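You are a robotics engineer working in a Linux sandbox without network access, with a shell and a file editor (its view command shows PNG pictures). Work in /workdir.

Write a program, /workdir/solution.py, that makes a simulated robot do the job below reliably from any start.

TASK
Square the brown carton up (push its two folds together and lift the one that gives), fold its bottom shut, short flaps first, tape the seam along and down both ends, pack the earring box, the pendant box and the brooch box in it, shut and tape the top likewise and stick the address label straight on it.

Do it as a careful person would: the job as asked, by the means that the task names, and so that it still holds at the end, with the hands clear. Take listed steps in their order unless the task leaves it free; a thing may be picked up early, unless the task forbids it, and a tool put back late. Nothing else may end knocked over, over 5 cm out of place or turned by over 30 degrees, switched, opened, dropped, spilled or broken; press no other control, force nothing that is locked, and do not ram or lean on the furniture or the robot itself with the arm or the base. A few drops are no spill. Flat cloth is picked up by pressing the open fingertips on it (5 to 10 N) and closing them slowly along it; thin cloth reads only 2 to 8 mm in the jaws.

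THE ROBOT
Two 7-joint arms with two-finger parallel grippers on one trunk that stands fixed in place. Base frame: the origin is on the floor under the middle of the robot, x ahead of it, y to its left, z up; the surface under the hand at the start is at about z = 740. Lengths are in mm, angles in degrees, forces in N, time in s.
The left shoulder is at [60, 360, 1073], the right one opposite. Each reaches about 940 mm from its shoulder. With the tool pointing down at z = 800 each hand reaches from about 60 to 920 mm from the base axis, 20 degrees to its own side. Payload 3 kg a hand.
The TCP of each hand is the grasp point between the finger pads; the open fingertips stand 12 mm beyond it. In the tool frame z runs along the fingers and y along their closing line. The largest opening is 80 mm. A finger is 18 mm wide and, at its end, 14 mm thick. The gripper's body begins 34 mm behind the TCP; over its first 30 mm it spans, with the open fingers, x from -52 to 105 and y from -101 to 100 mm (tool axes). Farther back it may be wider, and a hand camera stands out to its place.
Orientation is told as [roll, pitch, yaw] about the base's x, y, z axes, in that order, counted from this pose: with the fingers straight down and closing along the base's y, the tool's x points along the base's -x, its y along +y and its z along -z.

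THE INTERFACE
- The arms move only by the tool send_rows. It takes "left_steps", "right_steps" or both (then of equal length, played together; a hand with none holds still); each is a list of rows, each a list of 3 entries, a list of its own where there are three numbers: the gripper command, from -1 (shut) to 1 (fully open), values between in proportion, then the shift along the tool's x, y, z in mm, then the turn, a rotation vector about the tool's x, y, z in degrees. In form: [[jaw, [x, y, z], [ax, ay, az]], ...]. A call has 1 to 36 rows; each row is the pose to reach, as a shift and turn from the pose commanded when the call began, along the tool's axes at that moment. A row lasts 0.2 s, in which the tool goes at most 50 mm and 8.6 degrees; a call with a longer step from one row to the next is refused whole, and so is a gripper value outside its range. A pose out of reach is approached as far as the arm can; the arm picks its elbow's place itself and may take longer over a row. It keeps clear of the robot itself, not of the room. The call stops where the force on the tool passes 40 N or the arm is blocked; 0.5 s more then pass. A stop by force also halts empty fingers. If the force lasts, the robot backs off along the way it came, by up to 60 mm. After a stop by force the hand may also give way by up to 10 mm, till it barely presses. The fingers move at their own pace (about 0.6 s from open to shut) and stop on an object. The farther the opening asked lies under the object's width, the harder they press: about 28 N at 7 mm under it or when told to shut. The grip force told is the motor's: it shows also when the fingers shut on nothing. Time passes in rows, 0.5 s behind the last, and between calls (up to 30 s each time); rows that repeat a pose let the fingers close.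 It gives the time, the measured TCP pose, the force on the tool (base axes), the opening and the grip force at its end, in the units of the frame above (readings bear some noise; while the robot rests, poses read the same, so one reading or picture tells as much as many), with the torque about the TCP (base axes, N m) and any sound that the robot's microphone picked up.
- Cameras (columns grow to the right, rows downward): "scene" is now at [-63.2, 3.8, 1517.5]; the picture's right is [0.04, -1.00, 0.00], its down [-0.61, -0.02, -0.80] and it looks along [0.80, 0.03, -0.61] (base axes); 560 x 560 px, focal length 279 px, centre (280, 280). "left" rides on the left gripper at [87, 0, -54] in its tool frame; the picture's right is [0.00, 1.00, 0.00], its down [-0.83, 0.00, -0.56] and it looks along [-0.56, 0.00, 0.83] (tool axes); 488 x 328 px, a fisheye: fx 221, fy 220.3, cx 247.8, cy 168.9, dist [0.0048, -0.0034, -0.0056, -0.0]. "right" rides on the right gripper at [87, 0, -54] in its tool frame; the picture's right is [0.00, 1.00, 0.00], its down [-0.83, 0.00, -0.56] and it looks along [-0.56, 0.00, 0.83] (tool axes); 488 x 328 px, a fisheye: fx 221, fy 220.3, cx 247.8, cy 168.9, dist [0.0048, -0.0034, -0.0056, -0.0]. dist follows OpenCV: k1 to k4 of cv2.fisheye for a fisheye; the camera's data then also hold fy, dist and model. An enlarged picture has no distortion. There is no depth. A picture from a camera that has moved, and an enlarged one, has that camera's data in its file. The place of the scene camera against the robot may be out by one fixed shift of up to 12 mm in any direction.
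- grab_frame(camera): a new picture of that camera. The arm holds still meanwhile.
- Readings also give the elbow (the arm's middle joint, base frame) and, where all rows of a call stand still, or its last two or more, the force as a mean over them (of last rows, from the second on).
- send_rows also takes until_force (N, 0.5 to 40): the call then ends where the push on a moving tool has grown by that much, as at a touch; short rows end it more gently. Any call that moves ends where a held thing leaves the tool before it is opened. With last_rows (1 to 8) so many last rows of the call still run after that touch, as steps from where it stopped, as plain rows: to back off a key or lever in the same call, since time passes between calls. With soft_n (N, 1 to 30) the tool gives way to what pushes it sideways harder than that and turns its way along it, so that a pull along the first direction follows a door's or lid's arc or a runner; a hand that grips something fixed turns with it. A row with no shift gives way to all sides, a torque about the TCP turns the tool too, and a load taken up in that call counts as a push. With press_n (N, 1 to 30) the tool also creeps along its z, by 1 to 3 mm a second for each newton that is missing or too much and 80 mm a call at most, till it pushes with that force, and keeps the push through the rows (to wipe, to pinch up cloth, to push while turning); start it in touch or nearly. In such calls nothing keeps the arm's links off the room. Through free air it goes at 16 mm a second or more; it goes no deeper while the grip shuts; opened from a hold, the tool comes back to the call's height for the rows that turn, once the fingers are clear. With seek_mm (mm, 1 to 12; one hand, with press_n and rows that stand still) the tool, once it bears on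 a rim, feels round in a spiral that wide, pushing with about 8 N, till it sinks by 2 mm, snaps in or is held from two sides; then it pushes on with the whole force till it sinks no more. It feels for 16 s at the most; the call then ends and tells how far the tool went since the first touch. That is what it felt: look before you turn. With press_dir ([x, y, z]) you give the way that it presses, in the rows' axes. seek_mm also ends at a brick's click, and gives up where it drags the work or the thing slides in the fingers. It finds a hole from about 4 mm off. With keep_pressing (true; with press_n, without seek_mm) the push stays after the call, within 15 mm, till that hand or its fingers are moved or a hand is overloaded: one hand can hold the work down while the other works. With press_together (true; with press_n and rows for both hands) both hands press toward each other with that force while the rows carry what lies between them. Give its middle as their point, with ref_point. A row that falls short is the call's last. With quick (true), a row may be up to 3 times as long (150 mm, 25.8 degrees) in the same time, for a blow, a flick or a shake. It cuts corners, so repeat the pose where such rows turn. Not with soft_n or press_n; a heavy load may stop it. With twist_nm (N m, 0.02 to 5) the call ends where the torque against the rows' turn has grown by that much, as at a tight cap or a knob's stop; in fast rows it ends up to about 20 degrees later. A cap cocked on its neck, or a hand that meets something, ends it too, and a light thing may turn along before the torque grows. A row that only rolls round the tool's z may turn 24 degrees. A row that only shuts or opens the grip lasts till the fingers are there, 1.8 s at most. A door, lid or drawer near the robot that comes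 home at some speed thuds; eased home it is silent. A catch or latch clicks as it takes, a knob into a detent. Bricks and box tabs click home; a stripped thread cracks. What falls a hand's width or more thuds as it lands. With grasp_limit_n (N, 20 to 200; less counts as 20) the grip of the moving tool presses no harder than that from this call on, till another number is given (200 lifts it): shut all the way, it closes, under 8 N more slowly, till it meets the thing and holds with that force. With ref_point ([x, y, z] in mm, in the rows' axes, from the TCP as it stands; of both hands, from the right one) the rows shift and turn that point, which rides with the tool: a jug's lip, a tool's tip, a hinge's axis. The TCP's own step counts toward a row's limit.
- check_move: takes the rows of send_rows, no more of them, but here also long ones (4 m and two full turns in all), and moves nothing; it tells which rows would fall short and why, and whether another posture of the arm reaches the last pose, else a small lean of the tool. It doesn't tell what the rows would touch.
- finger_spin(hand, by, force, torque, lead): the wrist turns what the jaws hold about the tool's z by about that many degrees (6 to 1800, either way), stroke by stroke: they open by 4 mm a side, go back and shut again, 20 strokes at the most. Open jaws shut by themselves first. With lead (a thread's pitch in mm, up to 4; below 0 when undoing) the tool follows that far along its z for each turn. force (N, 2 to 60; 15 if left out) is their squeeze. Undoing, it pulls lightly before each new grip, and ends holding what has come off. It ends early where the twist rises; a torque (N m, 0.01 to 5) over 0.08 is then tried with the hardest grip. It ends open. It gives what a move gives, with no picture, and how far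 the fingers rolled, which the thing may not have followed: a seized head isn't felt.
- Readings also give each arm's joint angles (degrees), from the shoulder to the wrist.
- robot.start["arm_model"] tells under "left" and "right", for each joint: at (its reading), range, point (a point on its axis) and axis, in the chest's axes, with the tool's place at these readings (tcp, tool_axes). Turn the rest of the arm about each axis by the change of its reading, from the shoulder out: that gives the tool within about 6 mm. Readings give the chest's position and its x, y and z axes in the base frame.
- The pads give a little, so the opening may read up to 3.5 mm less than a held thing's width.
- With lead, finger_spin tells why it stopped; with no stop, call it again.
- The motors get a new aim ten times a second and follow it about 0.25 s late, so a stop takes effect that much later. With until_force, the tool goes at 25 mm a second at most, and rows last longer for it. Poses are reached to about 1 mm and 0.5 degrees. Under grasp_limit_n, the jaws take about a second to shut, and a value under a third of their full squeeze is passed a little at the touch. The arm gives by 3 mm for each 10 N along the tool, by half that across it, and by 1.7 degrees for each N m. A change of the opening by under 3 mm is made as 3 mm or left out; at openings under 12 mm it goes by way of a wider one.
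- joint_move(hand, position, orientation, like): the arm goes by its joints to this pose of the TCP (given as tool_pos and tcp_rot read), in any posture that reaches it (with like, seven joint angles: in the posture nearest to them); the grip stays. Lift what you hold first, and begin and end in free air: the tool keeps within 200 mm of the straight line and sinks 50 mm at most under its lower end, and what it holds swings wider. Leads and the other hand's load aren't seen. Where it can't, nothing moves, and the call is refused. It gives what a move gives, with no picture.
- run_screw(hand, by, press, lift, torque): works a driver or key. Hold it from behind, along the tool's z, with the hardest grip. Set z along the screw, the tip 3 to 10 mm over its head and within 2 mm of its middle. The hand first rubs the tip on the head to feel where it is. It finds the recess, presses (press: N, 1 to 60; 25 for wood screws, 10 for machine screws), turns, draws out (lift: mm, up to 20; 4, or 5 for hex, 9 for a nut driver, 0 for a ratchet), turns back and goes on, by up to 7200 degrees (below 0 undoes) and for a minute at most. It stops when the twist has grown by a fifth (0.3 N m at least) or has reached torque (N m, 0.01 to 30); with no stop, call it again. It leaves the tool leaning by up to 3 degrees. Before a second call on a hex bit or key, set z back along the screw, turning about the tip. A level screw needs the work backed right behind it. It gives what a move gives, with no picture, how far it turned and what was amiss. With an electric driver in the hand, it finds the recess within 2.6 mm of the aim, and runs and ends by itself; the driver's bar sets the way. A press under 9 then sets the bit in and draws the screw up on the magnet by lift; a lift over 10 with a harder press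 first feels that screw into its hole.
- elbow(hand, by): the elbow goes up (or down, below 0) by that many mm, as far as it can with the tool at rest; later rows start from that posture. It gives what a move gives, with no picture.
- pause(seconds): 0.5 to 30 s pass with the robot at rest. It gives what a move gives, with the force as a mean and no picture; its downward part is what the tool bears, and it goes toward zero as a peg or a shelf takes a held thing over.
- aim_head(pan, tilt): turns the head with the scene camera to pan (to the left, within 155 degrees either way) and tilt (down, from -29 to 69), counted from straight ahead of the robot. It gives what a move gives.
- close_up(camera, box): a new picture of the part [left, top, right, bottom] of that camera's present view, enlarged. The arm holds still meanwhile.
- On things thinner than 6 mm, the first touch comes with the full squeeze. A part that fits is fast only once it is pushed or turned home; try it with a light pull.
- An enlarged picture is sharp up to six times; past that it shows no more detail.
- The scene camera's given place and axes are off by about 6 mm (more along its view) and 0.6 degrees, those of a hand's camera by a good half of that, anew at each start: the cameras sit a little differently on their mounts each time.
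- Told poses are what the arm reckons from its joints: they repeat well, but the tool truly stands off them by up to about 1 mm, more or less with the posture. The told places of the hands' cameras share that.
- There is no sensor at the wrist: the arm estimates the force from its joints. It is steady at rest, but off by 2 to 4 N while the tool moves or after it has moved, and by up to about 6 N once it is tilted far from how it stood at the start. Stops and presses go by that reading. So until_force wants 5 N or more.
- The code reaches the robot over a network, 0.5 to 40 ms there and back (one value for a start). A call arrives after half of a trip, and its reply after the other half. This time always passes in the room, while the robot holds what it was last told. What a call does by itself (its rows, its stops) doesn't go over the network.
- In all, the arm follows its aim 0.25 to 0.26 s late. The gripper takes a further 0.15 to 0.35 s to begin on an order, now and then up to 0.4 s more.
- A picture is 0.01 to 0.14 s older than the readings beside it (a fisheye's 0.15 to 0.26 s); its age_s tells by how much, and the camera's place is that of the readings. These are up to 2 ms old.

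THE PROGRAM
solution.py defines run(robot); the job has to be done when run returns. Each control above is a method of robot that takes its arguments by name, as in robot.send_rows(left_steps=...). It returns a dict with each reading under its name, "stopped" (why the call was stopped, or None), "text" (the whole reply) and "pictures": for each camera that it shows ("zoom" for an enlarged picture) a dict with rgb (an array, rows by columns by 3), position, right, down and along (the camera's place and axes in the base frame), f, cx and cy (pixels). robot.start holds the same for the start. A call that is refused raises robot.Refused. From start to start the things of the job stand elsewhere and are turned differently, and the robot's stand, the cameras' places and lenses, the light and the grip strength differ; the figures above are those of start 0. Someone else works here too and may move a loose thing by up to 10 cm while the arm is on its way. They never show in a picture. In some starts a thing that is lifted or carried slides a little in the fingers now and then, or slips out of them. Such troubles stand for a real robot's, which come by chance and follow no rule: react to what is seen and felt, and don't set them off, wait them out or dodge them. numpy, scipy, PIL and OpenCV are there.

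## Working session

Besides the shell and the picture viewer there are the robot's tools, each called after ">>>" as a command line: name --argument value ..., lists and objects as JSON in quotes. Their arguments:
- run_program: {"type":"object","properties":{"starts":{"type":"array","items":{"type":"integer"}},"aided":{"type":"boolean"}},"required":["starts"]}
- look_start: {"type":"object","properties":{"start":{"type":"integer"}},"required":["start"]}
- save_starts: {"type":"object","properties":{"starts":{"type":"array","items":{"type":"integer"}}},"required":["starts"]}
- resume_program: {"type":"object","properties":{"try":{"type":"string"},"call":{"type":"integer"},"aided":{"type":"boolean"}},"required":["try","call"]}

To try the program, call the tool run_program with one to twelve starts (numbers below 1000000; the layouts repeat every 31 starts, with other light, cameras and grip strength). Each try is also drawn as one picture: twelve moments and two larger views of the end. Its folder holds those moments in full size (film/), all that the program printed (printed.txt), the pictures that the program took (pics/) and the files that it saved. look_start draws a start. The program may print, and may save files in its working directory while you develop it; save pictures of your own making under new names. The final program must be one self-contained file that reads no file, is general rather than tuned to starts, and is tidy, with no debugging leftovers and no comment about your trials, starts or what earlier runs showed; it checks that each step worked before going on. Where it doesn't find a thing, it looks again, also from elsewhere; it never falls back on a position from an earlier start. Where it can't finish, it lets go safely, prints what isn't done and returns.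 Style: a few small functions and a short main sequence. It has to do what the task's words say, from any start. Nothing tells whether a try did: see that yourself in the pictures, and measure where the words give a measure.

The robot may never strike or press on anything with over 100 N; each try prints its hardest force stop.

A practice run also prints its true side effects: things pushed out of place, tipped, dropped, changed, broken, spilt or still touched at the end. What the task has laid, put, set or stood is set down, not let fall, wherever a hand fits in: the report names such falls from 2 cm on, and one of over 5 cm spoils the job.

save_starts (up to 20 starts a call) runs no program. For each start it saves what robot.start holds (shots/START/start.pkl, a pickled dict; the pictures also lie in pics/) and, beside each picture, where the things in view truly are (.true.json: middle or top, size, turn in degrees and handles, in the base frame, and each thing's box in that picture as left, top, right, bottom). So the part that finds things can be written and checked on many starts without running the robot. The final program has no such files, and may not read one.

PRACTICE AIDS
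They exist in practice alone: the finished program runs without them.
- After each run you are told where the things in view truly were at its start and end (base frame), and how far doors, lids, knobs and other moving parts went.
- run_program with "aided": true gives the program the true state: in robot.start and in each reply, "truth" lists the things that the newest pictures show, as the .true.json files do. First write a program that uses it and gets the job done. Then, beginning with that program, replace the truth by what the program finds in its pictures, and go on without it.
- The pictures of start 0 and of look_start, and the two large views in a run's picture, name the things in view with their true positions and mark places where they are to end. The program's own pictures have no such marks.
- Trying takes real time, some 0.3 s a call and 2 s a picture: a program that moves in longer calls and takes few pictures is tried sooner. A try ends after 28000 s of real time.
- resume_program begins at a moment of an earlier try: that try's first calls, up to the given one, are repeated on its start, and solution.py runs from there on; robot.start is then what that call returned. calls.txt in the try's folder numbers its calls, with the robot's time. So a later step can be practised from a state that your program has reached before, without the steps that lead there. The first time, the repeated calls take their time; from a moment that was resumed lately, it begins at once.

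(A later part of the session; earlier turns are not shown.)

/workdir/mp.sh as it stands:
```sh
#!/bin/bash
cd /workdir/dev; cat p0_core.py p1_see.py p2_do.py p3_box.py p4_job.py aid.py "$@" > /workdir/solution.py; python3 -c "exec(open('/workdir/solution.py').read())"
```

```bash
cd /workdir && cat dev/p3_box.py dev/p4_job.py
```

```text
# ------------------------------------------------------------------- boxes

CUBE_EDGES = np.array([p for p in product(np.linspace(-1, 1, 7), repeat=3) if np.sort(np.abs(p))[1] == 1])
CARRIES = [Grip(hand, quarter, tilt, 6 - tilt / 8) for hand, tilt, quarter in product(SIDE, (0, 25, 45), range(4))]
PULLS = (0, 10), (2, 10), (0, 42), (1, 35), (3, 35)     # the camera's quarter and the fingers' tilt


def box_shape(name, at):
    size = BOXES[name].size
    return cuboid_shape(size, TABLE + size[2], *at)


def feeder_shape(label):
    return np.vstack([cuboid_shape(size, FEEDER_TOP, *(label.O + label.X * behind)[:2], bearing(label.X))
                      for size, behind in (((122, 120, 75), 26), ((114, 76, 20), 0))])


def region(x0, x1, y0, y1, top=TABLE + 30):
    return cuboid_shape((x1 - x0, y1 - y0, 300), top, (x0 + x1) / 2, (y0 + y1) / 2, 0)


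def gap(one, other):
    """The least distance between two shapes up to 20 mm, below 0 where they overlap."""
    other = other[(distance(other, one[:, 3]).T < np.linalg.norm(one[:, 4], axis=1) + 20).any(axis=1)]
    return min(distance(a, (CUBE_EDGES * b[:, None, 4] @ b[:, :3] + b[:, None, 3]).reshape(-1, 3)).min(initial=20)
               for a, b in ((one, other), (other, one)))


def on_box(name, at, grip, slack=22, up=0):
    """The hand's pose at a box, its fingers slack mm wider than the box."""
    size, camera = BOXES[name].size, heading(at[2] + 90 * grip.quarter)
    return Pose(vec(*at[:2], TABLE + size[2] + up - grip.depth),
                axes(leaning(camera, grip.tilt), camera), size[1 - grip.quarter % 2] + slack)


def within_reach(hand, pose):
    wrist = pose.p - pose.R[:, 2] * 210 - vec(60, SIDE[hand] * 360, 1073)
    twist = SIDE[hand] * (swing_and_twist(hand, pose.R)[3] - bearing(wrist))
    return np.linalg.norm(wrist) < 785 and -15 < twist < 280


def pulling(name, at, grip, up):
    """Shut fingers that lean away from their shoulder, their tips up mm over the box's lid."""
    away = bearing(at[:2] - (60, SIDE[grip.hand] * 360))
    R = axes(leaning(heading(away), grip.tilt), heading(away + 90 * grip.quarter))
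    lowest = vec(-9, -13.5, -12) * np.sign(R[2].round(2))
    return Pose(vec(*at[:2], TABLE + BOXES[name].size[2] + up) - heading(away) * 12 - R @ lowest, R, 0)


class Places:
    """Where the carton is worked on: far enough onto the table not to tip, and within both hands' reach."""

    def __init__(self, table, gun):
        x, further = table.front + 100, table.front - 530
        y = max(-180 + .8 * further, gun.O[1] + max(0, -110 * gun.X[1]) + 390)
        self.flat = place(x - 10, y, -90)
        self.across = place(x + 10, y, -90, RIM_BOTTOM_UP)
        self.ahead = partial(place, x, y, -4 - further / 6)
        self.packing = place(x - 38, -98 + 1.4 * further, -90, RIM_UPRIGHT)

    def packing_zone(self):
        x, y, _ = self.packing.O
        return region(0, x + 85, y - 145, y + 115)

    def work_zone(self, flat):
        """What has to be free of boxes: the way of the flat carton, the work places and the left hand's room."""
        x, y, _ = self.flat.O
        ways = [lying_shape(at, flat.O[1] + (y - flat.O[1]) * k, bearing(flat.X) * (1 - k) - 90 * k)
                for at, k in ((flat.O[0], 0), (x, 0), (x, .5))]
        lean = self.ahead().Y[0]
        return np.vstack([*ways, region(0, x + 145, -600, y + 125), region(0, x + 110 + 180 * lean, y, y + 200),
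                          region(0, x + 60, y, y + 250), region(0, self.packing.O[0] + 145, y, self.packing.O[1] + 145)])


class Layout:
    """Plans how to get the boxes out of a zone and to where they can be picked up for packing."""

    def __init__(self, arms, table, feeder, carton, packing, zone, first):
        self.arms, self.table, self.zone, self.first = arms, table, zone, first
        fixed = [feeder, region(table.front + 400, 1200, -600, 600, 1000)]
        self.now = np.vstack([*fixed, carton])
        self.later = np.vstack([*fixed, standing_shape(RIM_UPRIGHT, *packing.O[:2], -90, 0, -46, 0, -46, 0)])

    def possible(self, name, at, grips, obstacles):
        """Those of the grips that the box fits into, that touch nothing else and that the arm can reach."""
        for grip in grips:
            pose, lifted = on_box(name, at, grip), on_box(name, at, grip, up=50)
            if pose.jaw <= 80 and within_reach(grip.hand, pose):
                shapes = [hand_shape(pose), hand_shape(lifted), moved(box_shape(name, at), np.eye(3), UP * 50)]
                if gap(np.vstack(shapes), obstacles) > 6 and self.arms.reaches(grip.hand, [shifted(pose, UP * 100), pose]):
                    yield grip

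    def at_packing(self, name, boxes):
        """What will stand about when it is this box's turn to be packed."""
        order = list(BOXES)
        return np.vstack([self.later] + [box_shape(other, boxes[other]) for other in order[order.index(name) + 1:]
                                         if other in boxes])

    def packing_grips(self, name, boxes):
        grips = [Grip(LEFT, quarter, PACKING_TILT, 4 * (name != next(iter(BOXES)))) for quarter in (0, 2, 1, 3)]
        return self.possible(name, boxes[name], grips, self.at_packing(name, boxes))

    def fault(self, name, boxes):
        """0 for a box that is ready to be packed, 1 if it can be readied in its turn, 2 if not, 3 in the zone.

        3 more if it has to be moved now and no grip can get at it.
        """
        at = boxes[name]
        if gap(box_shape(name, at), self.zone) < 0:
            fault = 3
        elif any(self.packing_grips(name, boxes)):
            return 0
        elif name != self.first and any(self.possible(name, at, CARRIES, self.at_packing(name, boxes))):
            return 1
        else:
            fault = 2
        return fault + 3 * (not any(self.carrying_grips(name, boxes)))

    def faults(self, boxes):
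        return sum(self.fault(name, boxes) for name in boxes)

    def obstacles(self, name, boxes):
        return np.vstack([self.now] + [box_shape(*other) for other in boxes.items() if other[0] != name])

    def spots(self, name, boxes):
        """Free places and turns for a box, those with room about them and far to the left first."""
        front, left = self.table
        taken = np.vstack([self.obstacles(name, boxes), self.zone, region(0, 1200, left, 900), region(0, front, -600, 900)])
        grid = np.array([(x, y, TABLE + 15) for x in range(front + 40, 830, 10) for y in range(left - 40, -60, -10)])
        room = distance(taken, grid).min(axis=1)
        for n in np.argsort(-np.minimum(room, 42) - grid[:, 1] / 20 + grid[:, 0] / 200):
            turned = (vec(*grid[n, :2], yaw) for yaw in (0, 90, 180, 270, 45, 135, 225, 315) if room[n] > 32)
            yield from (at for at in turned if gap(box_shape(name, at), taken) > 10)

    def carrying_grips(self, name, boxes):
        return self.possible(name, boxes[name], CARRIES, self.obstacles(name, boxes))

    def carries(self, boxes, perfect):
        """Each box, grip and new place that lessen the faults, or leave none that the box has a part in."""
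        faults = self.faults(boxes)
        for name in boxes:
            grips = list(self.carrying_grips(name, boxes))
            without = self.faults({other: at for other, at in boxes.items() if other != name})
            for to in self.spots(name, boxes) if grips and without < faults else ():
                for grip in self.possible(name, to, grips, self.obstacles(name, boxes)):
                    if self.faults({**boxes, name: to}) > (without if perfect else faults - 1):
                        break
                    yield Move(carry_box, name, grip, to), [on_box(name, at, grip, up=up)
                                                            for at in (boxes[name], to) for up in (80, 0, 80)]

    def pulls(self, boxes, names, most):
        """Each way to press on one of the named boxes and slide it that leaves at most so many faults, the best first."""
        found = []
        for far, name, way in product((70, 35), names, (150, 180, 120, 210, 90, 240)):
            path, obstacles = boxes[name] + np.linspace(0, far, 5)[:, None] * heading(way), self.obstacles(name, boxes)
            if (path[-1][0] > self.table.front + 50 and path[-1][1] < self.table.left - 50
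                    and gap(np.vstack([box_shape(name, at) for at in path[1:]]), obstacles) > 2):
                faults = self.faults({**boxes, name: path[-1]})
                for (quarter, tilt), hand in product(PULLS if faults <= most else (), SIDE):
                    grip = Grip(hand, quarter, tilt, 0)
                    hands = [pulling(name, at, grip, 0) for at in path]
                    if within_reach(hand, hands[0]) and gap(np.vstack([*map(hand_shape, hands)]), obstacles) > 5:
                        found.append((faults, Move(pull_box, name, grip, path[-1]), [shifted(hands[0], UP * 80), *hands]))
        yield from (pull[1:] for pull in sorted(found, key=lambda pull: pull[0]))

    def next_move(self, boxes):
        """The best move that the arm can make, or None."""
        faults, walled_in = self.faults(boxes), [name for name, at in boxes.items() if self.fault(name, {name: at}) > 3]
        for kind in (self.pulls(boxes, walled_in, faults + 1), self.carries(boxes, True), self.carries(boxes, False),
                     self.pulls(boxes, boxes, faults - 1)) if faults else ():
            for move, way in islice(kind, 25):
                if self.arms.reaches(move.grip.hand, way):
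                    return move
        return None

    def plan(self, boxes):
        """The moves that leave the fewest faults, over all orders of taking the boxes."""
        plans = [(self.faults(boxes), [])]
        for order in permutations(boxes):
            state, moves = {name: boxes[name] for name in order}, []
            while len(moves) < 8 and (move := self.next_move(state)):
                state[move.name] = move.to
                moves.append(move)
            if not self.faults(state):
                return moves
            plans.append((self.faults(state), moves))
        return min(plans, key=lambda plan: (plan[0], len(plan[1])))[1]


def take_box(arms, eyes, name, at, grip):
    """Looks again from just above the box, takes it and lifts it off the table."""
    arms.travel({grip.hand: on_box(name, at, grip, up=60)}, 980)
    at = eyes.box_below(grip.hand, name, at)
    pose = on_box(name, at, grip)
    take(arms, grip.hand, pose, pose.jaw - 24.5, pose.jaw - 23)


def carry_box(arms, eyes, name, at, grip, to):
    take_box(arms, eyes, name, at, grip)
    put_down(arms, grip.hand, on_box(name, to, grip), 870)


def pull_box(arms, eyes, name, at, grip, to):
    """Slides a box that no grip can get at along the table, under the fingertips."""
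    arms.travel({grip.hand: pulling(name, at, grip, 50)}, 980)
    eyes.box_below(grip.hand, name, at)
    arms.move({grip.hand: pulling(name, at, grip, 12)}, 15)
    arms.move({grip.hand: pulling(name, at, grip, -3)}, 3)
    arms.move({grip.hand: [pulling(name, to, grip, -3), pulling(name, to, grip, 40)]}, 8)


def lower_in(arms, carton, name, grip):
    """Stacks the held box in the middle of the carton, clear of the short flaps' sweep. The seam lies across."""
    floor = TABLE + CARD + sum(BOXES[other].size[2] for other in list(BOXES)[:list(BOXES).index(name)])
    at = vec(*(carton.O - carton.Y * 10)[:2], bearing(-carton.Y) - 90 * grip.quarter)

    def hand(bottom, slack=-2.5):
        return on_box(name, at, grip, slack, bottom - TABLE)
    arms.move({LEFT: arms.route(LEFT, hand(RIM_UPRIGHT + 40), RIM_UPRIGHT + 125)}, 25)
    arms.move({LEFT: hand(floor + 25)}, 10, until_force=12)
    arms.attempt({LEFT: hand(floor + 1.5)}, 4, until_force=10)
    arms.grip(LEFT, hand(floor, 14).jaw)
    arms.move({LEFT: hand(RIM_UPRIGHT + 60, 14)}, 12)


# --------------------------------------------------------------------- job

def near(carton, goal, mm, degrees):
    return np.linalg.norm(carton.O - goal.O) < mm and abs(wrap(bearing(carton.X) - bearing(goal.X), 180)) < degrees


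class Job:
    """The steps. Each begins and ends with the hands parked and the carton just seen."""

    def __init__(self, robot):
        self.arms = Arms(robot)
        self.eyes = Eyes(self.arms)
        self.carton = place(700, -200, -90)     # the middle of the first search
        self.angles = [2]                       # of its walls while it lies, then of its upper flaps
        self.places = None
        self.boxes = dict.fromkeys(BOXES, vec(0, 0, 0))     # those still on the table
        self.gun_drawn = 0

    def do(self, step):
        """Tries a step until its checks hold."""
        for tries_left in range(4, -1, -1):
            try:
                return step()
            except (Stopped, self.arms.robot.Refused):
                self.let_go()
                if not tries_left:
                    raise
                self.look()

    def let_go(self):
        """Backs both hands off, puts what they carry back where it was and parks them."""
        arms = self.arms
        for hand in SIDE:
            if hand not in arms.source or arms.now[hand + '_gripper_force'] < 3 or arms.width(hand) < 10:
                arms.grip(hand, arms.width(hand) + 12)
            arms.attempt({hand: shifted(arms.aim[hand], -arms.aim[hand].R[:, 2] * 50)}, 8)
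        for hand, pose in list(arms.source.items()):
            put_down(arms, hand, pose, 1000)
        arms.park()

    def look(self, carton=None, angles=None):
        """Parks the hands and finds the carton, which is expected as given or as last seen."""
        self.arms.park()
        carton = carton or self.carton
        find = self.eyes.lying if carton.O[2] == TABLE else self.eyes.standing
        self.carton, self.angles = find(carton, self.angles if angles is None else angles)

    def look_round(self):
        self.look()
        check(self.eyes.calibrate(self.carton), 'the cameras do not agree')
        self.eyes.find_table()
        self.eyes.label()
        self.places = Places(self.eyes.table, self.eyes.gun())
        self.look()

    def arrange_boxes(self, zone):
        """Moves boxes until none is in the zone and each can be picked up for packing."""
        for _ in range(12):
            for name, at in self.eyes.boxes(self.boxes).items():
                off = at - self.boxes[name]
                if np.hypot(*off[:2]) > 4 or abs(wrap(off[2], 90)) > 5:     # less is noise, which must not change the plan
                    self.boxes[name] = at
            layout = Layout(self.arms, self.eyes.table, self.eyes.feeder, carton_shape(self.carton, self.angles),
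                            self.places.packing, zone, next(iter(self.boxes)))
            moves = layout.plan(self.boxes)
            if not moves:
                return layout
            act, name, grip, to = moves[0]
            act(self.arms, self.eyes, name, self.boxes[name], grip, to)
            self.boxes[name] = to
            self.look()
        raise Stopped('the boxes do not come out of the way')

    def make_room(self):
        self.arrange_boxes(self.places.work_zone(self.carton if self.carton.O[2] == TABLE else self.places.flat))

    def bring_near(self):
        """One hand fetches the flat carton, two set it straight."""
        goal = self.places.flat
        for spots, mm, degrees in (({RIGHT: 75}, 25, 90), ({LEFT: -75, RIGHT: 190}, 8, 3)):
            if not near(self.carton, goal, mm, degrees):
                self.make_room()
                drag_flat(self.arms, self.carton, goal, spots)
                self.look(goal)
            check(near(self.carton, goal, mm + 5, degrees + 1), 'the flat carton does not follow the fingers')

    def open_up(self):
        self.make_room()
        if self.angles[0] < 15:
            raise_fold(self.arms, self.carton)
            self.look()
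        check(self.angles[0] > 15, 'the fold does not rise')

    def square_up(self):
        if self.angles[0] < 58:
            break_creases(self.arms, self.carton, self.angles[0])
            self.look()
        check(self.angles[0] > 58, 'the walls spring back')

    def stand(self):
        self.make_room()
        stand_up(self.arms, self.carton, self.angles[0], self.places.across.O[:2])
        self.look(self.places.across, [0] * 4)

    def shut_short_flaps(self):
        fold_short_flaps(self.arms, self.carton)
        self.look(None, [self.angles[0], 88, self.angles[2], 88])
        check(min(self.angles[1::2]) > 78, 'the short flaps spring back')

    def turn_to(self, goal):
        swivel(self.arms, self.carton, self.angles, goal)
        self.look(goal, [np.mean(self.angles[::2]), np.mean(self.angles[1::2])] * 2)
        check(near(self.carton, goal, 20, 6), 'the carton does not turn')

    def turn_seam_ahead(self):
        self.turn_to(self.places.ahead(self.carton.O[2]))

    def shut_long_flaps(self):
        fold_long_flaps(self.arms, self.carton, max(0, -min(self.angles[::2])))
        self.look(None, [42, 90, 42, 90])
        check(min(self.angles[::2]) > 33, 'the long flaps spring back')

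    def tape(self):
        arms, gun = self.arms, self.eyes.gun()
        if not within_reach(RIGHT, on_gun(gun)):
            slide_gun(arms, gun, 45)
            self.gun_drawn += 45
            gun = self.eyes.gun()
        home = on_gun(gun)
        aside = Pose(vec(620, home.p[1], 1000), home.R, 0)
        take(arms, RIGHT, home, 0, 22, -gun.X * 10)       # one finger ends against the roll and braces the gun
        arms.move({RIGHT: aside}, 25)
        self.carton, self.angles = self.eyes.standing(self.carton, self.angles)
        hold_long_flaps(arms, self.carton)
        tape_seam(arms, self.carton)
        arms.move({RIGHT: aside}, 25)
        put_down(arms, RIGHT, home, 0)
        arms.park()
        check(self.eyes.tape_length(self.carton) > 30, 'the tape does not run along the seam and down the end')
        self.look(None, [])

    def push_gun_back(self):
        if self.gun_drawn:
            slide_gun(self.arms, self.eyes.gun(), -self.gun_drawn)
            self.arms.park()

    def turn_upright(self):
        self.make_room()
        flip(self.arms, self.carton)
        self.look(self.carton._replace(O=vec(*self.carton.O[:2], RIM_UPRIGHT)), [0] * 4)

    def open_wide(self):
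        spread_long_flaps(self.arms, self.carton)
        self.look(None, [-46, 0, -46, 0])
        check(max(self.angles[::2]) < -35, 'the long flaps spring back')

    def turn_for_packing(self):
        self.make_room()
        self.turn_to(self.places.packing)

    def pack(self, name):
        if not near(self.carton, self.places.packing, 20, 6):
            self.turn_for_packing()
        grip = next(self.arrange_boxes(self.places.packing_zone()).packing_grips(name, self.boxes), None)
        if not grip:
            self.turn_seam_ahead()
            raise Stopped(f'the {name} cannot be got at')
        take_box(self.arms, self.eyes, name, self.boxes[name], grip)
        self.arms.shift(LEFT, UP * 190, 25)
        self.carton, self.angles = self.eyes.standing(self.carton, self.angles)
        lower_in(self.arms, self.carton, name, grip)
        del self.boxes[name]
        self.look()

    def put_label_on(self):
        if not self.eyes.label_on(self.carton):
            take_label(self.arms, self.eyes.label())
            lay_label(self.arms, self.carton)
            self.look()
            check(self.eyes.label_on(self.carton), 'the label is not on the carton')

    def press_label(self):
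        label = self.eyes.label_on(self.carton)
        check(label, 'the label is not on the carton')
        dab_label(self.arms, label)
        self.look()
        label = self.eyes.label_on(self.carton)
        if not (label and near(label, self.carton, 60, 5)):
            raise Failed('the label does not lie straight on the carton')


def run(robot):
    job = Job(robot)
    shut = [job.shut_short_flaps, job.turn_seam_ahead, job.shut_long_flaps]
    stages = {'square the carton up': [job.look_round, job.bring_near, job.open_up, job.square_up, job.stand],
              'fold the bottom shut': shut,
              'tape the bottom': [job.tape],
              'pack the boxes': [job.turn_upright, job.open_wide, *(partial(job.pack, name) for name in BOXES)],
              'fold the top shut': shut,
              'tape the top': [job.tape, job.push_gun_back],
              'stick the label on': [job.put_label_on, job.press_label]}
    for n, steps in enumerate(stages.values()):
        try:
            for step in steps:
                job.do(step)
        except (Failed, robot.Refused) as trouble:
            print(f'Stopped because {trouble}. Not done:', ', '.join(list(stages)[n:]))
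            with suppress(Failed, robot.Refused):
                job.let_go()
            return
    print('The carton is packed, taped and labelled.')
```

```bash
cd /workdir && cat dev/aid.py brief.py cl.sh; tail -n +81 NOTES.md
```

```text
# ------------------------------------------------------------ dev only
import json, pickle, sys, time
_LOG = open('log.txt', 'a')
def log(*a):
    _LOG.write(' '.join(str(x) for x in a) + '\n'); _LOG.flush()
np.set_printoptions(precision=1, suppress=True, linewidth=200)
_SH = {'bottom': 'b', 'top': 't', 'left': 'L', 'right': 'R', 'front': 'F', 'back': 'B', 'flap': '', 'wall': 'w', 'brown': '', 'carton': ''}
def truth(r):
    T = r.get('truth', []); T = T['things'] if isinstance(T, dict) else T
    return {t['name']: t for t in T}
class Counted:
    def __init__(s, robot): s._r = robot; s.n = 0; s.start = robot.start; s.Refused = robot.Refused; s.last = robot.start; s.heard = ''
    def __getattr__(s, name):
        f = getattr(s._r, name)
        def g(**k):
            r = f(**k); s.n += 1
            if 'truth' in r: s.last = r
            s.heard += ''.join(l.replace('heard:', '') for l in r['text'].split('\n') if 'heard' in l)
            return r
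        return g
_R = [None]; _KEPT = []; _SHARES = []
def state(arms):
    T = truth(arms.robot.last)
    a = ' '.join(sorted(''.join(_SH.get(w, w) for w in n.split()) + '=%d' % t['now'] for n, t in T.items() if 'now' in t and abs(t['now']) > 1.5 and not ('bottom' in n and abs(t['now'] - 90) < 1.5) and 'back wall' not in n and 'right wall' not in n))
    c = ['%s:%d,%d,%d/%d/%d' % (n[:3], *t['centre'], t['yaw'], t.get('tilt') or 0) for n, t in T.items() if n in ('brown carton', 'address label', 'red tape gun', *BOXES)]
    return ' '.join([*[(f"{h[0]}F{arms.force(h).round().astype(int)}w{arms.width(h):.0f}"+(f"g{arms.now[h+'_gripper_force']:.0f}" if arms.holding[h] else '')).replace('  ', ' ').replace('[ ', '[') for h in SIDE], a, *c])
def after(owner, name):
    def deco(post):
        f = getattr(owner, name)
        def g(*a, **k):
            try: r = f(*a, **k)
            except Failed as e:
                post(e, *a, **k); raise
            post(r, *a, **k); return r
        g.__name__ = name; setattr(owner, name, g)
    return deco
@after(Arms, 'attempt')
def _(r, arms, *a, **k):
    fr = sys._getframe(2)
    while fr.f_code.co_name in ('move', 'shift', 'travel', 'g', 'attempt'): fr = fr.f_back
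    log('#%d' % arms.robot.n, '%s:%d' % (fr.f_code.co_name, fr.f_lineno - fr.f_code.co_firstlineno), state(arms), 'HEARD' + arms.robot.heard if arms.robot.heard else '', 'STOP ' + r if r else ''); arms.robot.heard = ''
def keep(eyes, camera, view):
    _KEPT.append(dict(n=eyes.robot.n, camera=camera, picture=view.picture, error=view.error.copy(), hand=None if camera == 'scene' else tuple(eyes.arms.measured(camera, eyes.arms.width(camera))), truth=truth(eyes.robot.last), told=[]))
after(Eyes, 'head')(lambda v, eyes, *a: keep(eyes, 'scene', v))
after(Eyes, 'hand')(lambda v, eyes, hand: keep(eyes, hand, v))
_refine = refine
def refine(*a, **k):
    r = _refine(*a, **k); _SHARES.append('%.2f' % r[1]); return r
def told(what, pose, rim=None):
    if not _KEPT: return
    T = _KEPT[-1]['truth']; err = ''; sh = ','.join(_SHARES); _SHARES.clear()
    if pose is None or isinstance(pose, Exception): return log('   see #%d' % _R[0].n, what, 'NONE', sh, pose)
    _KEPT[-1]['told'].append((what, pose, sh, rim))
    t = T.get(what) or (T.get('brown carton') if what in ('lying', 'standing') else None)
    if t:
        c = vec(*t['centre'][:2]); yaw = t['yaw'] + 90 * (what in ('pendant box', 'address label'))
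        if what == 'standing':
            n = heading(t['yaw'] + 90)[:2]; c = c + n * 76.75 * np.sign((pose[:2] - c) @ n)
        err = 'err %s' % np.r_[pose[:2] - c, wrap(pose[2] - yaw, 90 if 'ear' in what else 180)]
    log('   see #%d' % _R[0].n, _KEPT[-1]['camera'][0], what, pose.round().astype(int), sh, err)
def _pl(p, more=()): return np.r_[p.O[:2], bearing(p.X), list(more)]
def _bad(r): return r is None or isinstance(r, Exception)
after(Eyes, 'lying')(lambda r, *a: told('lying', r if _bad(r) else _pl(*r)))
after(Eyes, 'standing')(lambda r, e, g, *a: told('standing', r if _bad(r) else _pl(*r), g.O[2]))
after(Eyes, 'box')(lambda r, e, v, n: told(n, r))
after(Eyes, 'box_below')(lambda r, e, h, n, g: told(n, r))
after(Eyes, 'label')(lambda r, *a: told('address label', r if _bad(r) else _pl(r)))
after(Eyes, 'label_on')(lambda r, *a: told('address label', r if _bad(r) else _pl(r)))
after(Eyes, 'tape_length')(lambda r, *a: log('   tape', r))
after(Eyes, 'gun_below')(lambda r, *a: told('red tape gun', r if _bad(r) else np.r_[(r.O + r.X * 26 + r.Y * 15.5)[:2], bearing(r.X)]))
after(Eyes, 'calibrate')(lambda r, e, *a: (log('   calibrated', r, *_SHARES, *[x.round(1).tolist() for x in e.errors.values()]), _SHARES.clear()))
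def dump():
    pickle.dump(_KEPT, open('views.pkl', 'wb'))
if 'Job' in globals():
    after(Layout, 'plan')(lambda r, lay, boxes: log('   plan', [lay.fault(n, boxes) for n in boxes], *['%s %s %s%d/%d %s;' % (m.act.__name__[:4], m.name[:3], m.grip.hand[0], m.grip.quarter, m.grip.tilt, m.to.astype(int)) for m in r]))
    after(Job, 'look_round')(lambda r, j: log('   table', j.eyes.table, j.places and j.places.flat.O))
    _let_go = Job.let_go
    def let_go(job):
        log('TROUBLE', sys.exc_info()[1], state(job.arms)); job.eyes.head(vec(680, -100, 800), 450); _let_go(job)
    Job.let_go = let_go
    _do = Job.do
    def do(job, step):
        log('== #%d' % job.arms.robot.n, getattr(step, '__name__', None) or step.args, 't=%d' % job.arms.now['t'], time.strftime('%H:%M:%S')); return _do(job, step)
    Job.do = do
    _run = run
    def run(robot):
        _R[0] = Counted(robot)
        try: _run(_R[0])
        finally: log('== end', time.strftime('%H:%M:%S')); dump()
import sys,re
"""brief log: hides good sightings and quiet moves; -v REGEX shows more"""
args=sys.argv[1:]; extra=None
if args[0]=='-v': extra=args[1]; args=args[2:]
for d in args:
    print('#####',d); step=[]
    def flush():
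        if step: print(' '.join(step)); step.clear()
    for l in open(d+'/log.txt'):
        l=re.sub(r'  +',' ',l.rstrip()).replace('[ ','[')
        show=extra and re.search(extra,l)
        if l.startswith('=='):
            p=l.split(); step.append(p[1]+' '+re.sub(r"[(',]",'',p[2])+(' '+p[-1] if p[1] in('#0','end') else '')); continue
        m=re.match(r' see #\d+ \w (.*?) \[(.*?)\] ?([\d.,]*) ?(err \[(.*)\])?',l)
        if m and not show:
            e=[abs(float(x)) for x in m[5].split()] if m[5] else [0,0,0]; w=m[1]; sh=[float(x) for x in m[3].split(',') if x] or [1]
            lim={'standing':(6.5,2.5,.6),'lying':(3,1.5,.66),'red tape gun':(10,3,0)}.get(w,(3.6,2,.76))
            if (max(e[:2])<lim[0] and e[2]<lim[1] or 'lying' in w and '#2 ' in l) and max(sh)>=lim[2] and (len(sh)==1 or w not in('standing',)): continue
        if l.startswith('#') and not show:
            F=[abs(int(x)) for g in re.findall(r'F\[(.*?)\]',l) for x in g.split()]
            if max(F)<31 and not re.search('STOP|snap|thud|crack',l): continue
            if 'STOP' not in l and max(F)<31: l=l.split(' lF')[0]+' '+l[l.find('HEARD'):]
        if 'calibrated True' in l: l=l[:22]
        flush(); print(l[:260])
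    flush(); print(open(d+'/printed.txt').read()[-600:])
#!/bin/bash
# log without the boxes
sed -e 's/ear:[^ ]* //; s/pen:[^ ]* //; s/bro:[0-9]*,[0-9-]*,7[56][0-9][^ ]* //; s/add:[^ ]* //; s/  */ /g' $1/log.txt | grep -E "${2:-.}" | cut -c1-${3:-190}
```

```bash
cd /workdir && ./mp.sh && cp -r dev dev_ctx10
```

```text
(no output)
```

>>> run_program --starts '[107,116,97,103,104,106,110,112,113,115,117,118]' --aided true

```text
start 107: the program ran to its end; ended at 1095 s after 456 calls; force stops 0; side effects: none; picture: runs/072_start107/film.png
truly, at the start (base frame, mm): brown carton middle [683.0, -167.0, 742.0], turned -65.0 degrees; earring box middle [678.0, 63.0, 755.0], turned 5.0 degrees; brown carton inside top [642.0, -186.0, 818.0], turned -65.0 degrees; pendant box middle [831.0, 13.0, 754.0], turned -101.0 degrees; brooch box middle [623.0, 157.0, 756.0], turned -129.0 degrees; address label middle [827.0, 145.0, 815.0], turned -107.0 degrees; brown carton back bottom flap middle [667.0, -341.0, 751.0], turned to 0.0 degrees (shut 90.0, open 0.0); brown carton front bottom flap middle [602.0, -205.0, 742.0], turned to 0.0 degrees (shut 90.0, open 0.0); brown carton left bottom flap middle [591.0, -172.0, 748.0], turned to 0.0 degrees (shut 90.0, open 0.0); brown carton back wall middle [747.0, -303.0, 751.0], turned to 178.0 degrees (shut 90.0, open 0.0); label feeder middle [851.0, 138.0, 777.0], turned -107.0 degrees; brown carton left wall middle [668.0, -136.0, 748.0], turned to 2.0 degrees (shut 90.0, open 0.0); brown carton back top flap middle [827.0, -265.0, 751.0], turned to 0.0 degrees (shut 90.0, open 0.0); brown carton front top flap middle [763.0, -129.0, 742.0], turned to 0.0 degrees (shut 90.0, open 0.0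); brown carton left top flap middle [744.0, -99.0, 748.0], turned to 0.0 degrees (shut 90.0, open 0.0)
truly, at the end (base frame, mm): brown carton middle [635.0, -253.0, 792.0], turned 176.0 degrees; brooch box middle [638.0, -165.0, 817.0], turned -93.0 degrees; address label middle [639.0, -144.0, 845.0], turned -94.0 degrees; brown carton front top flap middle [637.0, -215.0, 843.0], turned to 90.2 degrees (shut 90.0, open 0.0); brown carton right top flap middle [563.0, -170.0, 839.0], turned to 89.9 degrees (shut 90.0, open 0.0); brown carton right wall middle [525.0, -169.0, 792.0], turned to 87.5 degrees (shut 90.0, open 0.0); brown carton left top flap middle [710.0, -183.0, 839.0], turned to 89.9 degrees (shut 90.0, open 0.0); brown carton back top flap middle [636.0, -138.0, 843.0], turned to 90.2 degrees (shut 90.0, open 0.0)
truly, parts that move: brown carton back bottom flap turns from 90 (shut) to 0 (open) degrees: 0 at the start, 0 to 90.3 on the way, 90 at the end; brown carton front bottom flap turns from 90 (shut) to 0 (open) degrees: 0 at the start, 0 to 90.3 on the way, 90 at the end; brown carton left bottom flap turns from 90 (shut) to 0 (open) degrees: 0 at the start, 0 to 164.7 on the way, 89.7 at the end; brown carton back wall turns from 90 (shut) to 0 (open) degrees: 178 at the start, 45 to 178 on the way, 92.5 at the end; brown carton left wall turns from 90 (shut) to 0 (open) degrees: 2 at the start, 2 to 135 on the way, 87.5 at the end; brown carton back top flap turns from 90 (shut) to 0 (open) degrees: 0 at the start, -96.5 to 90.3 on the way, 90.2 at the end; brown carton front top flap turns from 90 (shut) to 0 (open) degrees: 0 at the start, -95.2 to 90.3 on the way, 90.2 at the end; brown carton left top flap turns from 90 (shut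) to 0 (open) degrees: 0 at the start, 0 to 165.2 on the way, 89.9 at the end
The carton is packed, taped and labelled.

start 116: the program ran to its end; ended at 1038 s after 510 calls; force stops 0; side effects: none; picture: runs/072_start116/film.png
truly, at the start (base frame, mm): brown carton middle [705.0, -203.0, 742.0], turned -77.0 degrees; earring box middle [758.0, -5.0, 755.0], turned 154.0 degrees; brown carton inside top [661.0, -213.0, 818.0], turned -77.0 degrees; pendant box middle [696.0, 188.0, 754.0], turned -93.0 degrees; brooch box middle [877.0, -12.0, 756.0], turned 0.0 degrees; address label middle [838.0, 142.0, 815.0], turned -83.0 degrees; brown carton back bottom flap middle [652.0, -369.0, 751.0], turned to 0.0 degrees (shut 90.0, open 0.0); brown carton front bottom flap middle [618.0, -223.0, 742.0], turned to 0.0 degrees (shut 90.0, open 0.0); brown carton back wall middle [739.0, -349.0, 751.0], turned to 178.0 degrees (shut 90.0, open 0.0); brown carton left bottom flap middle [614.0, -188.0, 748.0], turned to 0.0 degrees (shut 90.0, open 0.0); label feeder middle [864.0, 145.0, 777.0], turned -83.0 degrees; brown carton left wall middle [697.0, -169.0, 748.0], turned to 2.0 degrees (shut 90.0, open 0.0); brown carton back top flap middle [825.0, -329.0, 751.0], turned to 0.0 degrees (shut 90.0, open 0.0); brown carton front top flap middle [791.0, -183.0, 742.0], turned to 0.0 degrees (shut 90.0, open 0.0); brown carton left top flap middle [780.0, -150.0, 748.0], turned to 0.0 degrees (shut 90.0, open 0.0)
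truly, at the end (base frame, mm): brown carton middle [724.0, -89.0, 792.0], turned -121.0 degrees; pendant box middle [649.0, -46.0, 788.0], turned -121.0 degrees; brooch box middle [650.0, -46.0, 818.0], turned 149.0 degrees; address label middle [838.0, 142.0, 815.0], turned -83.0 degrees; brown carton back top flap middle [567.0, 1.0, 869.0], turned to -46.9 degrees (shut 90.0, open 0.0); brown carton back wall middle [591.0, -13.0, 792.0], turned to 91.8 degrees (shut 90.0, open 0.0); brown carton left top flap middle [697.0, 11.0, 842.0], turned to 86.1 degrees (shut 90.0, open 0.0); brown carton left wall middle [716.0, 44.0, 792.0], turned to 88.2 degrees (shut 90.0, open 0.0); brown carton left bottom flap middle [697.0, 11.0, 746.0], turned to 89.8 degrees (shut 90.0, open 0.0); brown carton right top flap middle [618.0, -114.0, 841.0], turned to 88.0 degrees (shut 90.0, open 0.0)
truly, parts that move: brown carton back bottom flap turns from 90 (shut) to 0 (open) degrees: 0 at the start, 0 to 90.3 on the way, 90 at the end; brown carton front bottom flap turns from 90 (shut) to 0 (open) degrees: 0 at the start, 0 to 90.4 on the way, 90.1 at the end; brown carton back wall turns from 90 (shut) to 0 (open) degrees: 178 at the start, 45 to 178 on the way, 91.8 at the end; brown carton left bottom flap turns from 90 (shut) to 0 (open) degrees: 0 at the start, 0 to 163.9 on the way, 89.8 at the end; brown carton left wall turns from 90 (shut) to 0 (open) degrees: 2 at the start, 2 to 135 on the way, 88.2 at the end; brown carton back top flap turns from 90 (shut) to 0 (open) degrees: 0 at the start, -96.6 to 2.3 on the way, -46.9 at the end; brown carton front top flap turns from 90 (shut) to 0 (open) degrees: 0 at the start, -95.7 to 1.4 on the way, -46.9 at the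 end; brown carton left top flap turns from 90 (shut) to 0 (open) degrees: 0 at the start, 0 to 163.5 on the way, 86.1 at the end
Stopped because a move was stopped: left hand out of reach, approached as far as the arm can: row 12 (row 12: joint 6, 7 at its end (1 is at the shoulder); short by 21.0 mm and 6.0 degrees). Not done: fold the top shut, tape the top, stick the label on

start 97: the program ran to its end; ended at 935 s after 385 calls; force stops 0; side effects: none; picture: runs/072_start97/film.png
truly, at the start (base frame, mm): earring box middle [723.0, 204.0, 755.0], turned 68.0 degrees; brown carton inside top [670.0, -120.0, 818.0], turned -90.0 degrees; pendant box middle [587.0, 212.0, 754.0], turned 167.0 degrees; brooch box middle [691.0, 111.0, 756.0], turned 172.0 degrees; address label middle [840.0, 135.0, 815.0], turned -90.0 degrees; brown carton front bottom flap middle [626.0, -120.0, 742.0], turned to 0.0 degrees (shut 90.0, open 0.0); brown carton left bottom flap middle [630.0, -85.0, 748.0], turned to 0.0 degrees (shut 90.0, open 0.0); brown carton back bottom flap middle [626.0, -270.0, 751.0], turned to 0.0 degrees (shut 90.0, open 0.0); brown carton right bottom flap middle [630.0, -305.0, 744.0], turned to -0.0 degrees (shut 90.0, open 0.0); brown carton left wall middle [715.0, -85.0, 748.0], turned to 2.0 degrees (shut 90.0, open 0.0); brown carton back wall middle [715.0, -270.0, 751.0], turned to 178.0 degrees (shut 90.0, open 0.0); brown carton left top flap middle [800.0, -85.0, 748.0], turned to 0.0 degrees (shut 90.0, open 0.0); brown carton front top flap middle [804.0, -120.0, 742.0], turned to 0.0 degrees (shut 90.0, open 0.0); brown carton back top flap middle [804.0, -270.0, 751.0], turned to 0.0 degrees (shut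 90.0, open 0.0)
truly, at the end (base frame, mm): brown carton middle [637.0, -222.0, 792.0], turned 176.0 degrees; brooch box middle [640.0, -135.0, 817.0], turned 86.0 degrees; address label middle [645.0, -115.0, 845.0], turned -94.0 degrees; brown carton front top flap middle [639.0, -184.0, 843.0], turned to 90.2 degrees (shut 90.0, open 0.0); red tape gun middle [759.0, -521.0, 769.0], turned 10.0 degrees; brown carton right top flap middle [566.0, -139.0, 839.0], turned to 89.9 degrees (shut 90.0, open 0.0); brown carton right wall middle [528.0, -138.0, 792.0], turned to 88.3 degrees (shut 90.0, open 0.0)
truly, parts that move: brown carton front bottom flap turns from 90 (shut) to 0 (open) degrees: 0 at the start, 0 to 90.3 on the way, 90 at the end; brown carton left bottom flap turns from 90 (shut) to 0 (open) degrees: 0 at the start, 0 to 167.8 on the way, 89.7 at the end; brown carton back bottom flap turns from 90 (shut) to 0 (open) degrees: 0 at the start, 0 to 90.3 on the way, 90 at the end; brown carton right bottom flap turns from 90 (shut) to 0 (open) degrees: -0 at the start, -0 to 166.5 on the way, 89.7 at the end; brown carton left wall turns from 90 (shut) to 0 (open) degrees: 2 at the start, 2 to 135 on the way, 88.3 at the end; brown carton back wall turns from 90 (shut) to 0 (open) degrees: 178 at the start, 45 to 178 on the way, 91.7 at the end; brown carton left top flap turns from 90 (shut) to 0 (open) degrees: 0 at the start, 0 to 162.7 on the way, 89.9 at the end; brown carton front top flap turns from 90 (shut) to 0 (open) degrees: 0 at the start, -95.5 to 90.3 on the way, 90.2 at the end
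The carton is packed, taped and labelled.

start 103: the program ran to its end; ended at 1045 s after 432 calls; force stops 0; side effects: none; picture: runs/072_start103/film.png
truly, at the start (base frame, mm): brown carton middle [685.0, -142.0, 742.0], turned -77.0 degrees; earring box middle [770.0, 171.0, 755.0], turned -7.0 degrees; brown carton inside top [642.0, -152.0, 818.0], turned -77.0 degrees; pendant box middle [646.0, 234.0, 754.0], turned -28.0 degrees; brooch box middle [732.0, 32.0, 756.0], turned -172.0 degrees; address label middle [894.0, 125.0, 815.0], turned -110.0 degrees; brown carton back bottom flap middle [633.0, -308.0, 751.0], turned to 0.0 degrees (shut 90.0, open 0.0); brown carton front bottom flap middle [598.0, -162.0, 742.0], turned to 0.0 degrees (shut 90.0, open 0.0); brown carton left bottom flap middle [594.0, -127.0, 748.0], turned to 0.0 degrees (shut 90.0, open 0.0); brown carton back wall middle [719.0, -288.0, 751.0], turned to 178.0 degrees (shut 90.0, open 0.0); brown carton left wall middle [677.0, -107.0, 748.0], turned to 2.0 degrees (shut 90.0, open 0.0); label feeder middle [918.0, 116.0, 777.0], turned -110.0 degrees; brown carton left top flap middle [760.0, -88.0, 748.0], turned to 0.0 degrees (shut 90.0, open 0.0); brown carton back top flap middle [806.0, -267.0, 751.0], turned to 0.0 degrees (shut 90.0, open 0.0); brown carton front top flap middle [771.0, -121.0, 742.0], turned to 0.0 degrees (shut 90.0, open 0.0); red tape gun middle [776.0, -456.0, 769.0], turned 10.0 degrees
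truly, at the end (base frame, mm): brown carton middle [676.0, -155.0, 792.0], turned 167.0 degrees; brooch box middle [694.0, -71.0, 817.0], turned 167.0 degrees; address label middle [695.0, -47.0, 845.0], turned -103.0 degrees; red tape gun middle [787.0, -454.0, 769.0], turned 11.0 degrees
truly, parts that move: brown carton back bottom flap turns from 90 (shut) to 0 (open) degrees: 0 at the start, 0 to 90.3 on the way, 90 at the end; brown carton front bottom flap turns from 90 (shut) to 0 (open) degrees: 0 at the start, 0 to 90.3 on the way, 90 at the end; brown carton left bottom flap turns from 90 (shut) to 0 (open) degrees: 0 at the start, 0 to 161.9 on the way, 89.7 at the end; brown carton back wall turns from 90 (shut) to 0 (open) degrees: 178 at the start, 45 to 178 on the way, 91.3 at the end; brown carton left wall turns from 90 (shut) to 0 (open) degrees: 2 at the start, 2 to 135 on the way, 88.7 at the end; brown carton left top flap turns from 90 (shut) to 0 (open) degrees: 0 at the start, -0.6 to 162.7 on the way, 89.9 at the end; brown carton back top flap turns from 90 (shut) to 0 (open) degrees: 0 at the start, -99.1 to 90.3 on the way, 90.2 at the end; brown carton front top flap turns from 90 (shut) to 0 (open) degrees: 0 at the start, -95.2 to 90.3 on the way, 90.2 at the end
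The carton is packed, taped and labelled.

start 104: the program ran to its end; ended at 915 s after 358 calls; force stops 0; side effects: none; picture: runs/072_start104/film.png
truly, at the start (base frame, mm): brown carton middle [668.0, -186.0, 742.0], turned -97.0 degrees; earring box middle [620.0, 12.0, 755.0], turned -56.0 degrees; brown carton inside top [624.0, -181.0, 818.0], turned -97.0 degrees; pendant box middle [629.0, 164.0, 754.0], turned -16.0 degrees; brooch box middle [713.0, 211.0, 756.0], turned -84.0 degrees; address label middle [772.0, 64.0, 815.0], turned -87.0 degrees; brown carton back bottom flap middle [563.0, -324.0, 751.0], turned to 0.0 degrees (shut 90.0, open 0.0); brown carton back wall middle [651.0, -335.0, 751.0], turned to 178.0 degrees (shut 90.0, open 0.0); brown carton back top flap middle [739.0, -345.0, 751.0], turned to 0.0 degrees (shut 90.0, open 0.0); brown carton front bottom flap middle [580.0, -176.0, 742.0], turned to 0.0 degrees (shut 90.0, open 0.0); label feeder middle [798.0, 66.0, 777.0], turned -87.0 degrees; brown carton left bottom flap middle [588.0, -141.0, 748.0], turned to 0.0 degrees (shut 90.0, open 0.0); brown carton left wall middle [673.0, -151.0, 748.0], turned to 2.0 degrees (shut 90.0, open 0.0); brown carton front top flap middle [757.0, -197.0, 742.0], turned to 0.0 degrees (shut 90.0, open 0.0); brown carton left top flap middle [757.0, -161.0, 748.0], turned to 0.0 degrees (shut 90.0, open 0.0); red tape gun middle [755.0, -617.0, 769.0], turned -1.0 degrees
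truly, at the end (base frame, mm): brown carton middle [637.0, -244.0, 792.0], turned 176.0 degrees; brooch box middle [640.0, -159.0, 817.0], turned -95.0 degrees; address label middle [639.0, -133.0, 845.0], turned -95.0 degrees; brown carton front top flap middle [640.0, -206.0, 843.0], turned to 90.2 degrees (shut 90.0, open 0.0); brown carton right top flap middle [568.0, -161.0, 839.0], turned to 89.9 degrees (shut 90.0, open 0.0); brown carton right wall middle [529.0, -159.0, 792.0], turned to 88.4 degrees (shut 90.0, open 0.0); red tape gun middle [767.0, -615.0, 769.0], turned -2.0 degrees; brown carton left top flap middle [714.0, -174.0, 839.0], turned to 89.9 degrees (shut 90.0, open 0.0); brown carton back top flap middle [642.0, -129.0, 843.0], turned to 90.2 degrees (shut 90.0, open 0.0)
truly, parts that move: brown carton back bottom flap turns from 90 (shut) to 0 (open) degrees: 0 at the start, 0 to 90.3 on the way, 90 at the end; brown carton back wall turns from 90 (shut) to 0 (open) degrees: 178 at the start, 45 to 178 on the way, 91.6 at the end; brown carton back top flap turns from 90 (shut) to 0 (open) degrees: 0 at the start, -97.9 to 90.3 on the way, 90.2 at the end; brown carton front bottom flap turns from 90 (shut) to 0 (open) degrees: 0 at the start, 0 to 90.3 on the way, 90 at the end; brown carton left bottom flap turns from 90 (shut) to 0 (open) degrees: 0 at the start, 0 to 164.5 on the way, 89.7 at the end; brown carton left wall turns from 90 (shut) to 0 (open) degrees: 2 at the start, 2 to 135 on the way, 88.4 at the end; brown carton front top flap turns from 90 (shut) to 0 (open) degrees: 0 at the start, -95.3 to 90.4 on the way, 90.2 at the end; brown carton left top flap turns from 90 (shut) to 0 (open) degrees: 0 at the start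, 0 to 161.2 on the way, 89.9 at the end
The carton is packed, taped and labelled.

start 106: the program ran to its end; ended at 416 s after 219 calls; force stops 0; side effects: none; picture: runs/072_start106/film.png
truly, at the start (base frame, mm): brown carton middle [715.0, -120.0, 742.0], turned -90.0 degrees; earring box middle [730.0, 163.0, 755.0], turned 152.0 degrees; brown carton inside top [670.0, -120.0, 818.0], turned -90.0 degrees; pendant box middle [567.0, 192.0, 754.0], turned 3.0 degrees; brooch box middle [584.0, 65.0, 756.0], turned -54.0 degrees; address label middle [840.0, 135.0, 815.0], turned -90.0 degrees; brown carton back bottom flap middle [626.0, -270.0, 751.0], turned to 0.0 degrees (shut 90.0, open 0.0); brown carton back wall middle [715.0, -270.0, 751.0], turned to 178.0 degrees (shut 90.0, open 0.0); brown carton front bottom flap middle [626.0, -120.0, 742.0], turned to 0.0 degrees (shut 90.0, open 0.0); brown carton left bottom flap middle [630.0, -85.0, 748.0], turned to 0.0 degrees (shut 90.0, open 0.0); brown carton left wall middle [715.0, -85.0, 748.0], turned to 2.0 degrees (shut 90.0, open 0.0); brown carton back top flap middle [804.0, -270.0, 751.0], turned to 0.0 degrees (shut 90.0, open 0.0); brown carton front top flap middle [804.0, -120.0, 742.0], turned to 0.0 degrees (shut 90.0, open 0.0); brown carton left top flap middle [800.0, -85.0, 748.0], turned to 0.0 degrees (shut 90.0, open 0.0); label feeder middle [866.0, 135.0, 777.0], turned -90.0 degrees; carton leaflet middle [1006.0, -195.0, 873.0], turned -90.0 degrees
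truly, at the end (base frame, mm): brown carton middle [641.0, -75.0, 866.0], turned 175.0 degrees; earring box middle [584.0, 309.0, 755.0], turned 90.0 degrees; brown carton inside top [634.0, -151.0, 911.0], turned 175.0 degrees; pendant box middle [567.0, 192.0, 754.0], turned 3.0 degrees; brooch box middle [654.0, 311.0, 756.0], turned 180.0 degrees; address label middle [840.0, 135.0, 815.0], turned -90.0 degrees; brown carton back bottom flap middle [626.0, -197.0, 940.0], turned to 52.7 degrees (shut 90.0, open 0.0); brown carton back wall middle [623.0, -228.0, 866.0], turned to 91.6 degrees (shut 90.0, open 0.0); brown carton right bottom flap middle [559.0, -145.0, 914.0], turned to 88.3 degrees (shut 90.0, open 0.0); brown carton right wall middle [521.0, -141.0, 866.0], turned to 88.4 degrees (shut 90.0, open 0.0); brown carton back top flap middle [623.0, -227.0, 778.0], turned to 1.3 degrees (shut 90.0, open 0.0); brown carton left bottom flap middle [705.0, -157.0, 914.0], turned to 88.3 degrees (shut 90.0, open 0.0); brown carton front bottom flap middle [638.0, -105.0, 940.0], turned to 52.7 degrees (shut 90.0, open 0.0); brown carton right top flap middle [521.0, -141.0, 782.0], turned to -0.0 degrees (shut 90.0, open 0.0)
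truly, parts that move: brown carton back bottom flap turns from 90 (shut) to 0 (open) degrees: 0 at the start, 0 to 90.3 on the way, 52.7 at the end; brown carton back wall turns from 90 (shut) to 0 (open) degrees: 178 at the start, 45 to 178 on the way, 91.6 at the end; brown carton front bottom flap turns from 90 (shut) to 0 (open) degrees: 0 at the start, 0 to 90.3 on the way, 52.7 at the end; brown carton left bottom flap turns from 90 (shut) to 0 (open) degrees: 0 at the start, 0 to 165.9 on the way, 88.3 at the end; brown carton left wall turns from 90 (shut) to 0 (open) degrees: 2 at the start, 2 to 135 on the way, 88.4 at the end; brown carton back top flap turns from 90 (shut) to 0 (open) degrees: 0 at the start, -0.4 to 1.8 on the way, 1.3 at the end; brown carton front top flap turns from 90 (shut) to 0 (open) degrees: 0 at the start, 0 to 1.6 on the way, 1.1 at the end; brown carton left top flap turns from 90 (shut) to 0 (open) degrees: 0 at the start, 0 to 1.3 on the way, 1.3 at the end
Stopped because the tape gun is not to be seen. Not done: tape the bottom, pack the boxes, fold the top shut, tape the top, stick the label on

start 110: the program ran to its end; ended at 473 s after 303 calls; force stops 2, the hardest at 40 N; side effects: none; picture: runs/072_start110/film.png
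truly, at the start (base frame, mm): brown carton middle [691.0, -157.0, 742.0], turned -94.0 degrees; earring box middle [645.0, 122.0, 755.0], turned 70.0 degrees; brown carton inside top [646.0, -154.0, 818.0], turned -94.0 degrees; pendant box middle [607.0, 253.0, 754.0], turned -72.0 degrees; brooch box middle [717.0, 11.0, 756.0], turned -74.0 degrees; address label middle [812.0, 129.0, 815.0], turned -77.0 degrees; brown carton back bottom flap middle [590.0, -300.0, 751.0], turned to 0.0 degrees (shut 90.0, open 0.0); brown carton front bottom flap middle [602.0, -150.0, 742.0], turned to 0.0 degrees (shut 90.0, open 0.0); brown carton left bottom flap middle [609.0, -116.0, 748.0], turned to 0.0 degrees (shut 90.0, open 0.0); brown carton back wall middle [679.0, -307.0, 751.0], turned to 178.0 degrees (shut 90.0, open 0.0); brown carton left wall middle [693.0, -122.0, 748.0], turned to 2.0 degrees (shut 90.0, open 0.0); brown carton back top flap middle [768.0, -314.0, 751.0], turned to 0.0 degrees (shut 90.0, open 0.0); label feeder middle [838.0, 134.0, 777.0], turned -77.0 degrees; brown carton front top flap middle [779.0, -164.0, 742.0], turned to 0.0 degrees (shut 90.0, open 0.0); brown carton left top flap middle [778.0, -129.0, 748.0], turned to 0.0 degrees (shut 90.0, open 0.0)
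truly, at the end (base frame, mm): brown carton middle [644.0, -62.0, 866.0], turned 175.0 degrees; earring box middle [684.0, 311.0, 755.0], turned 1.0 degrees; brown carton inside top [637.0, -139.0, 911.0], turned 175.0 degrees; pendant box middle [607.0, 253.0, 754.0], turned -72.0 degrees; brooch box middle [754.0, 311.0, 756.0], turned -180.0 degrees; address label middle [812.0, 129.0, 815.0], turned -77.0 degrees; brown carton back bottom flap middle [627.0, -188.0, 944.0], turned to 44.5 degrees (shut 90.0, open 0.0); brown carton back wall middle [624.0, -215.0, 866.0], turned to 92.4 degrees (shut 90.0, open 0.0); brown carton right bottom flap middle [561.0, -133.0, 914.0], turned to 88.9 degrees (shut 90.0, open 0.0); brown carton right wall middle [523.0, -129.0, 866.0], turned to 87.6 degrees (shut 90.0, open 0.0); brown carton back top flap middle [624.0, -214.0, 778.0], turned to 0.8 degrees (shut 90.0, open 0.0); red tape gun middle [779.0, -507.0, 769.0], turned 6.0 degrees; brown carton left bottom flap middle [708.0, -144.0, 914.0], turned to 88.5 degrees (shut 90.0, open 0.0)
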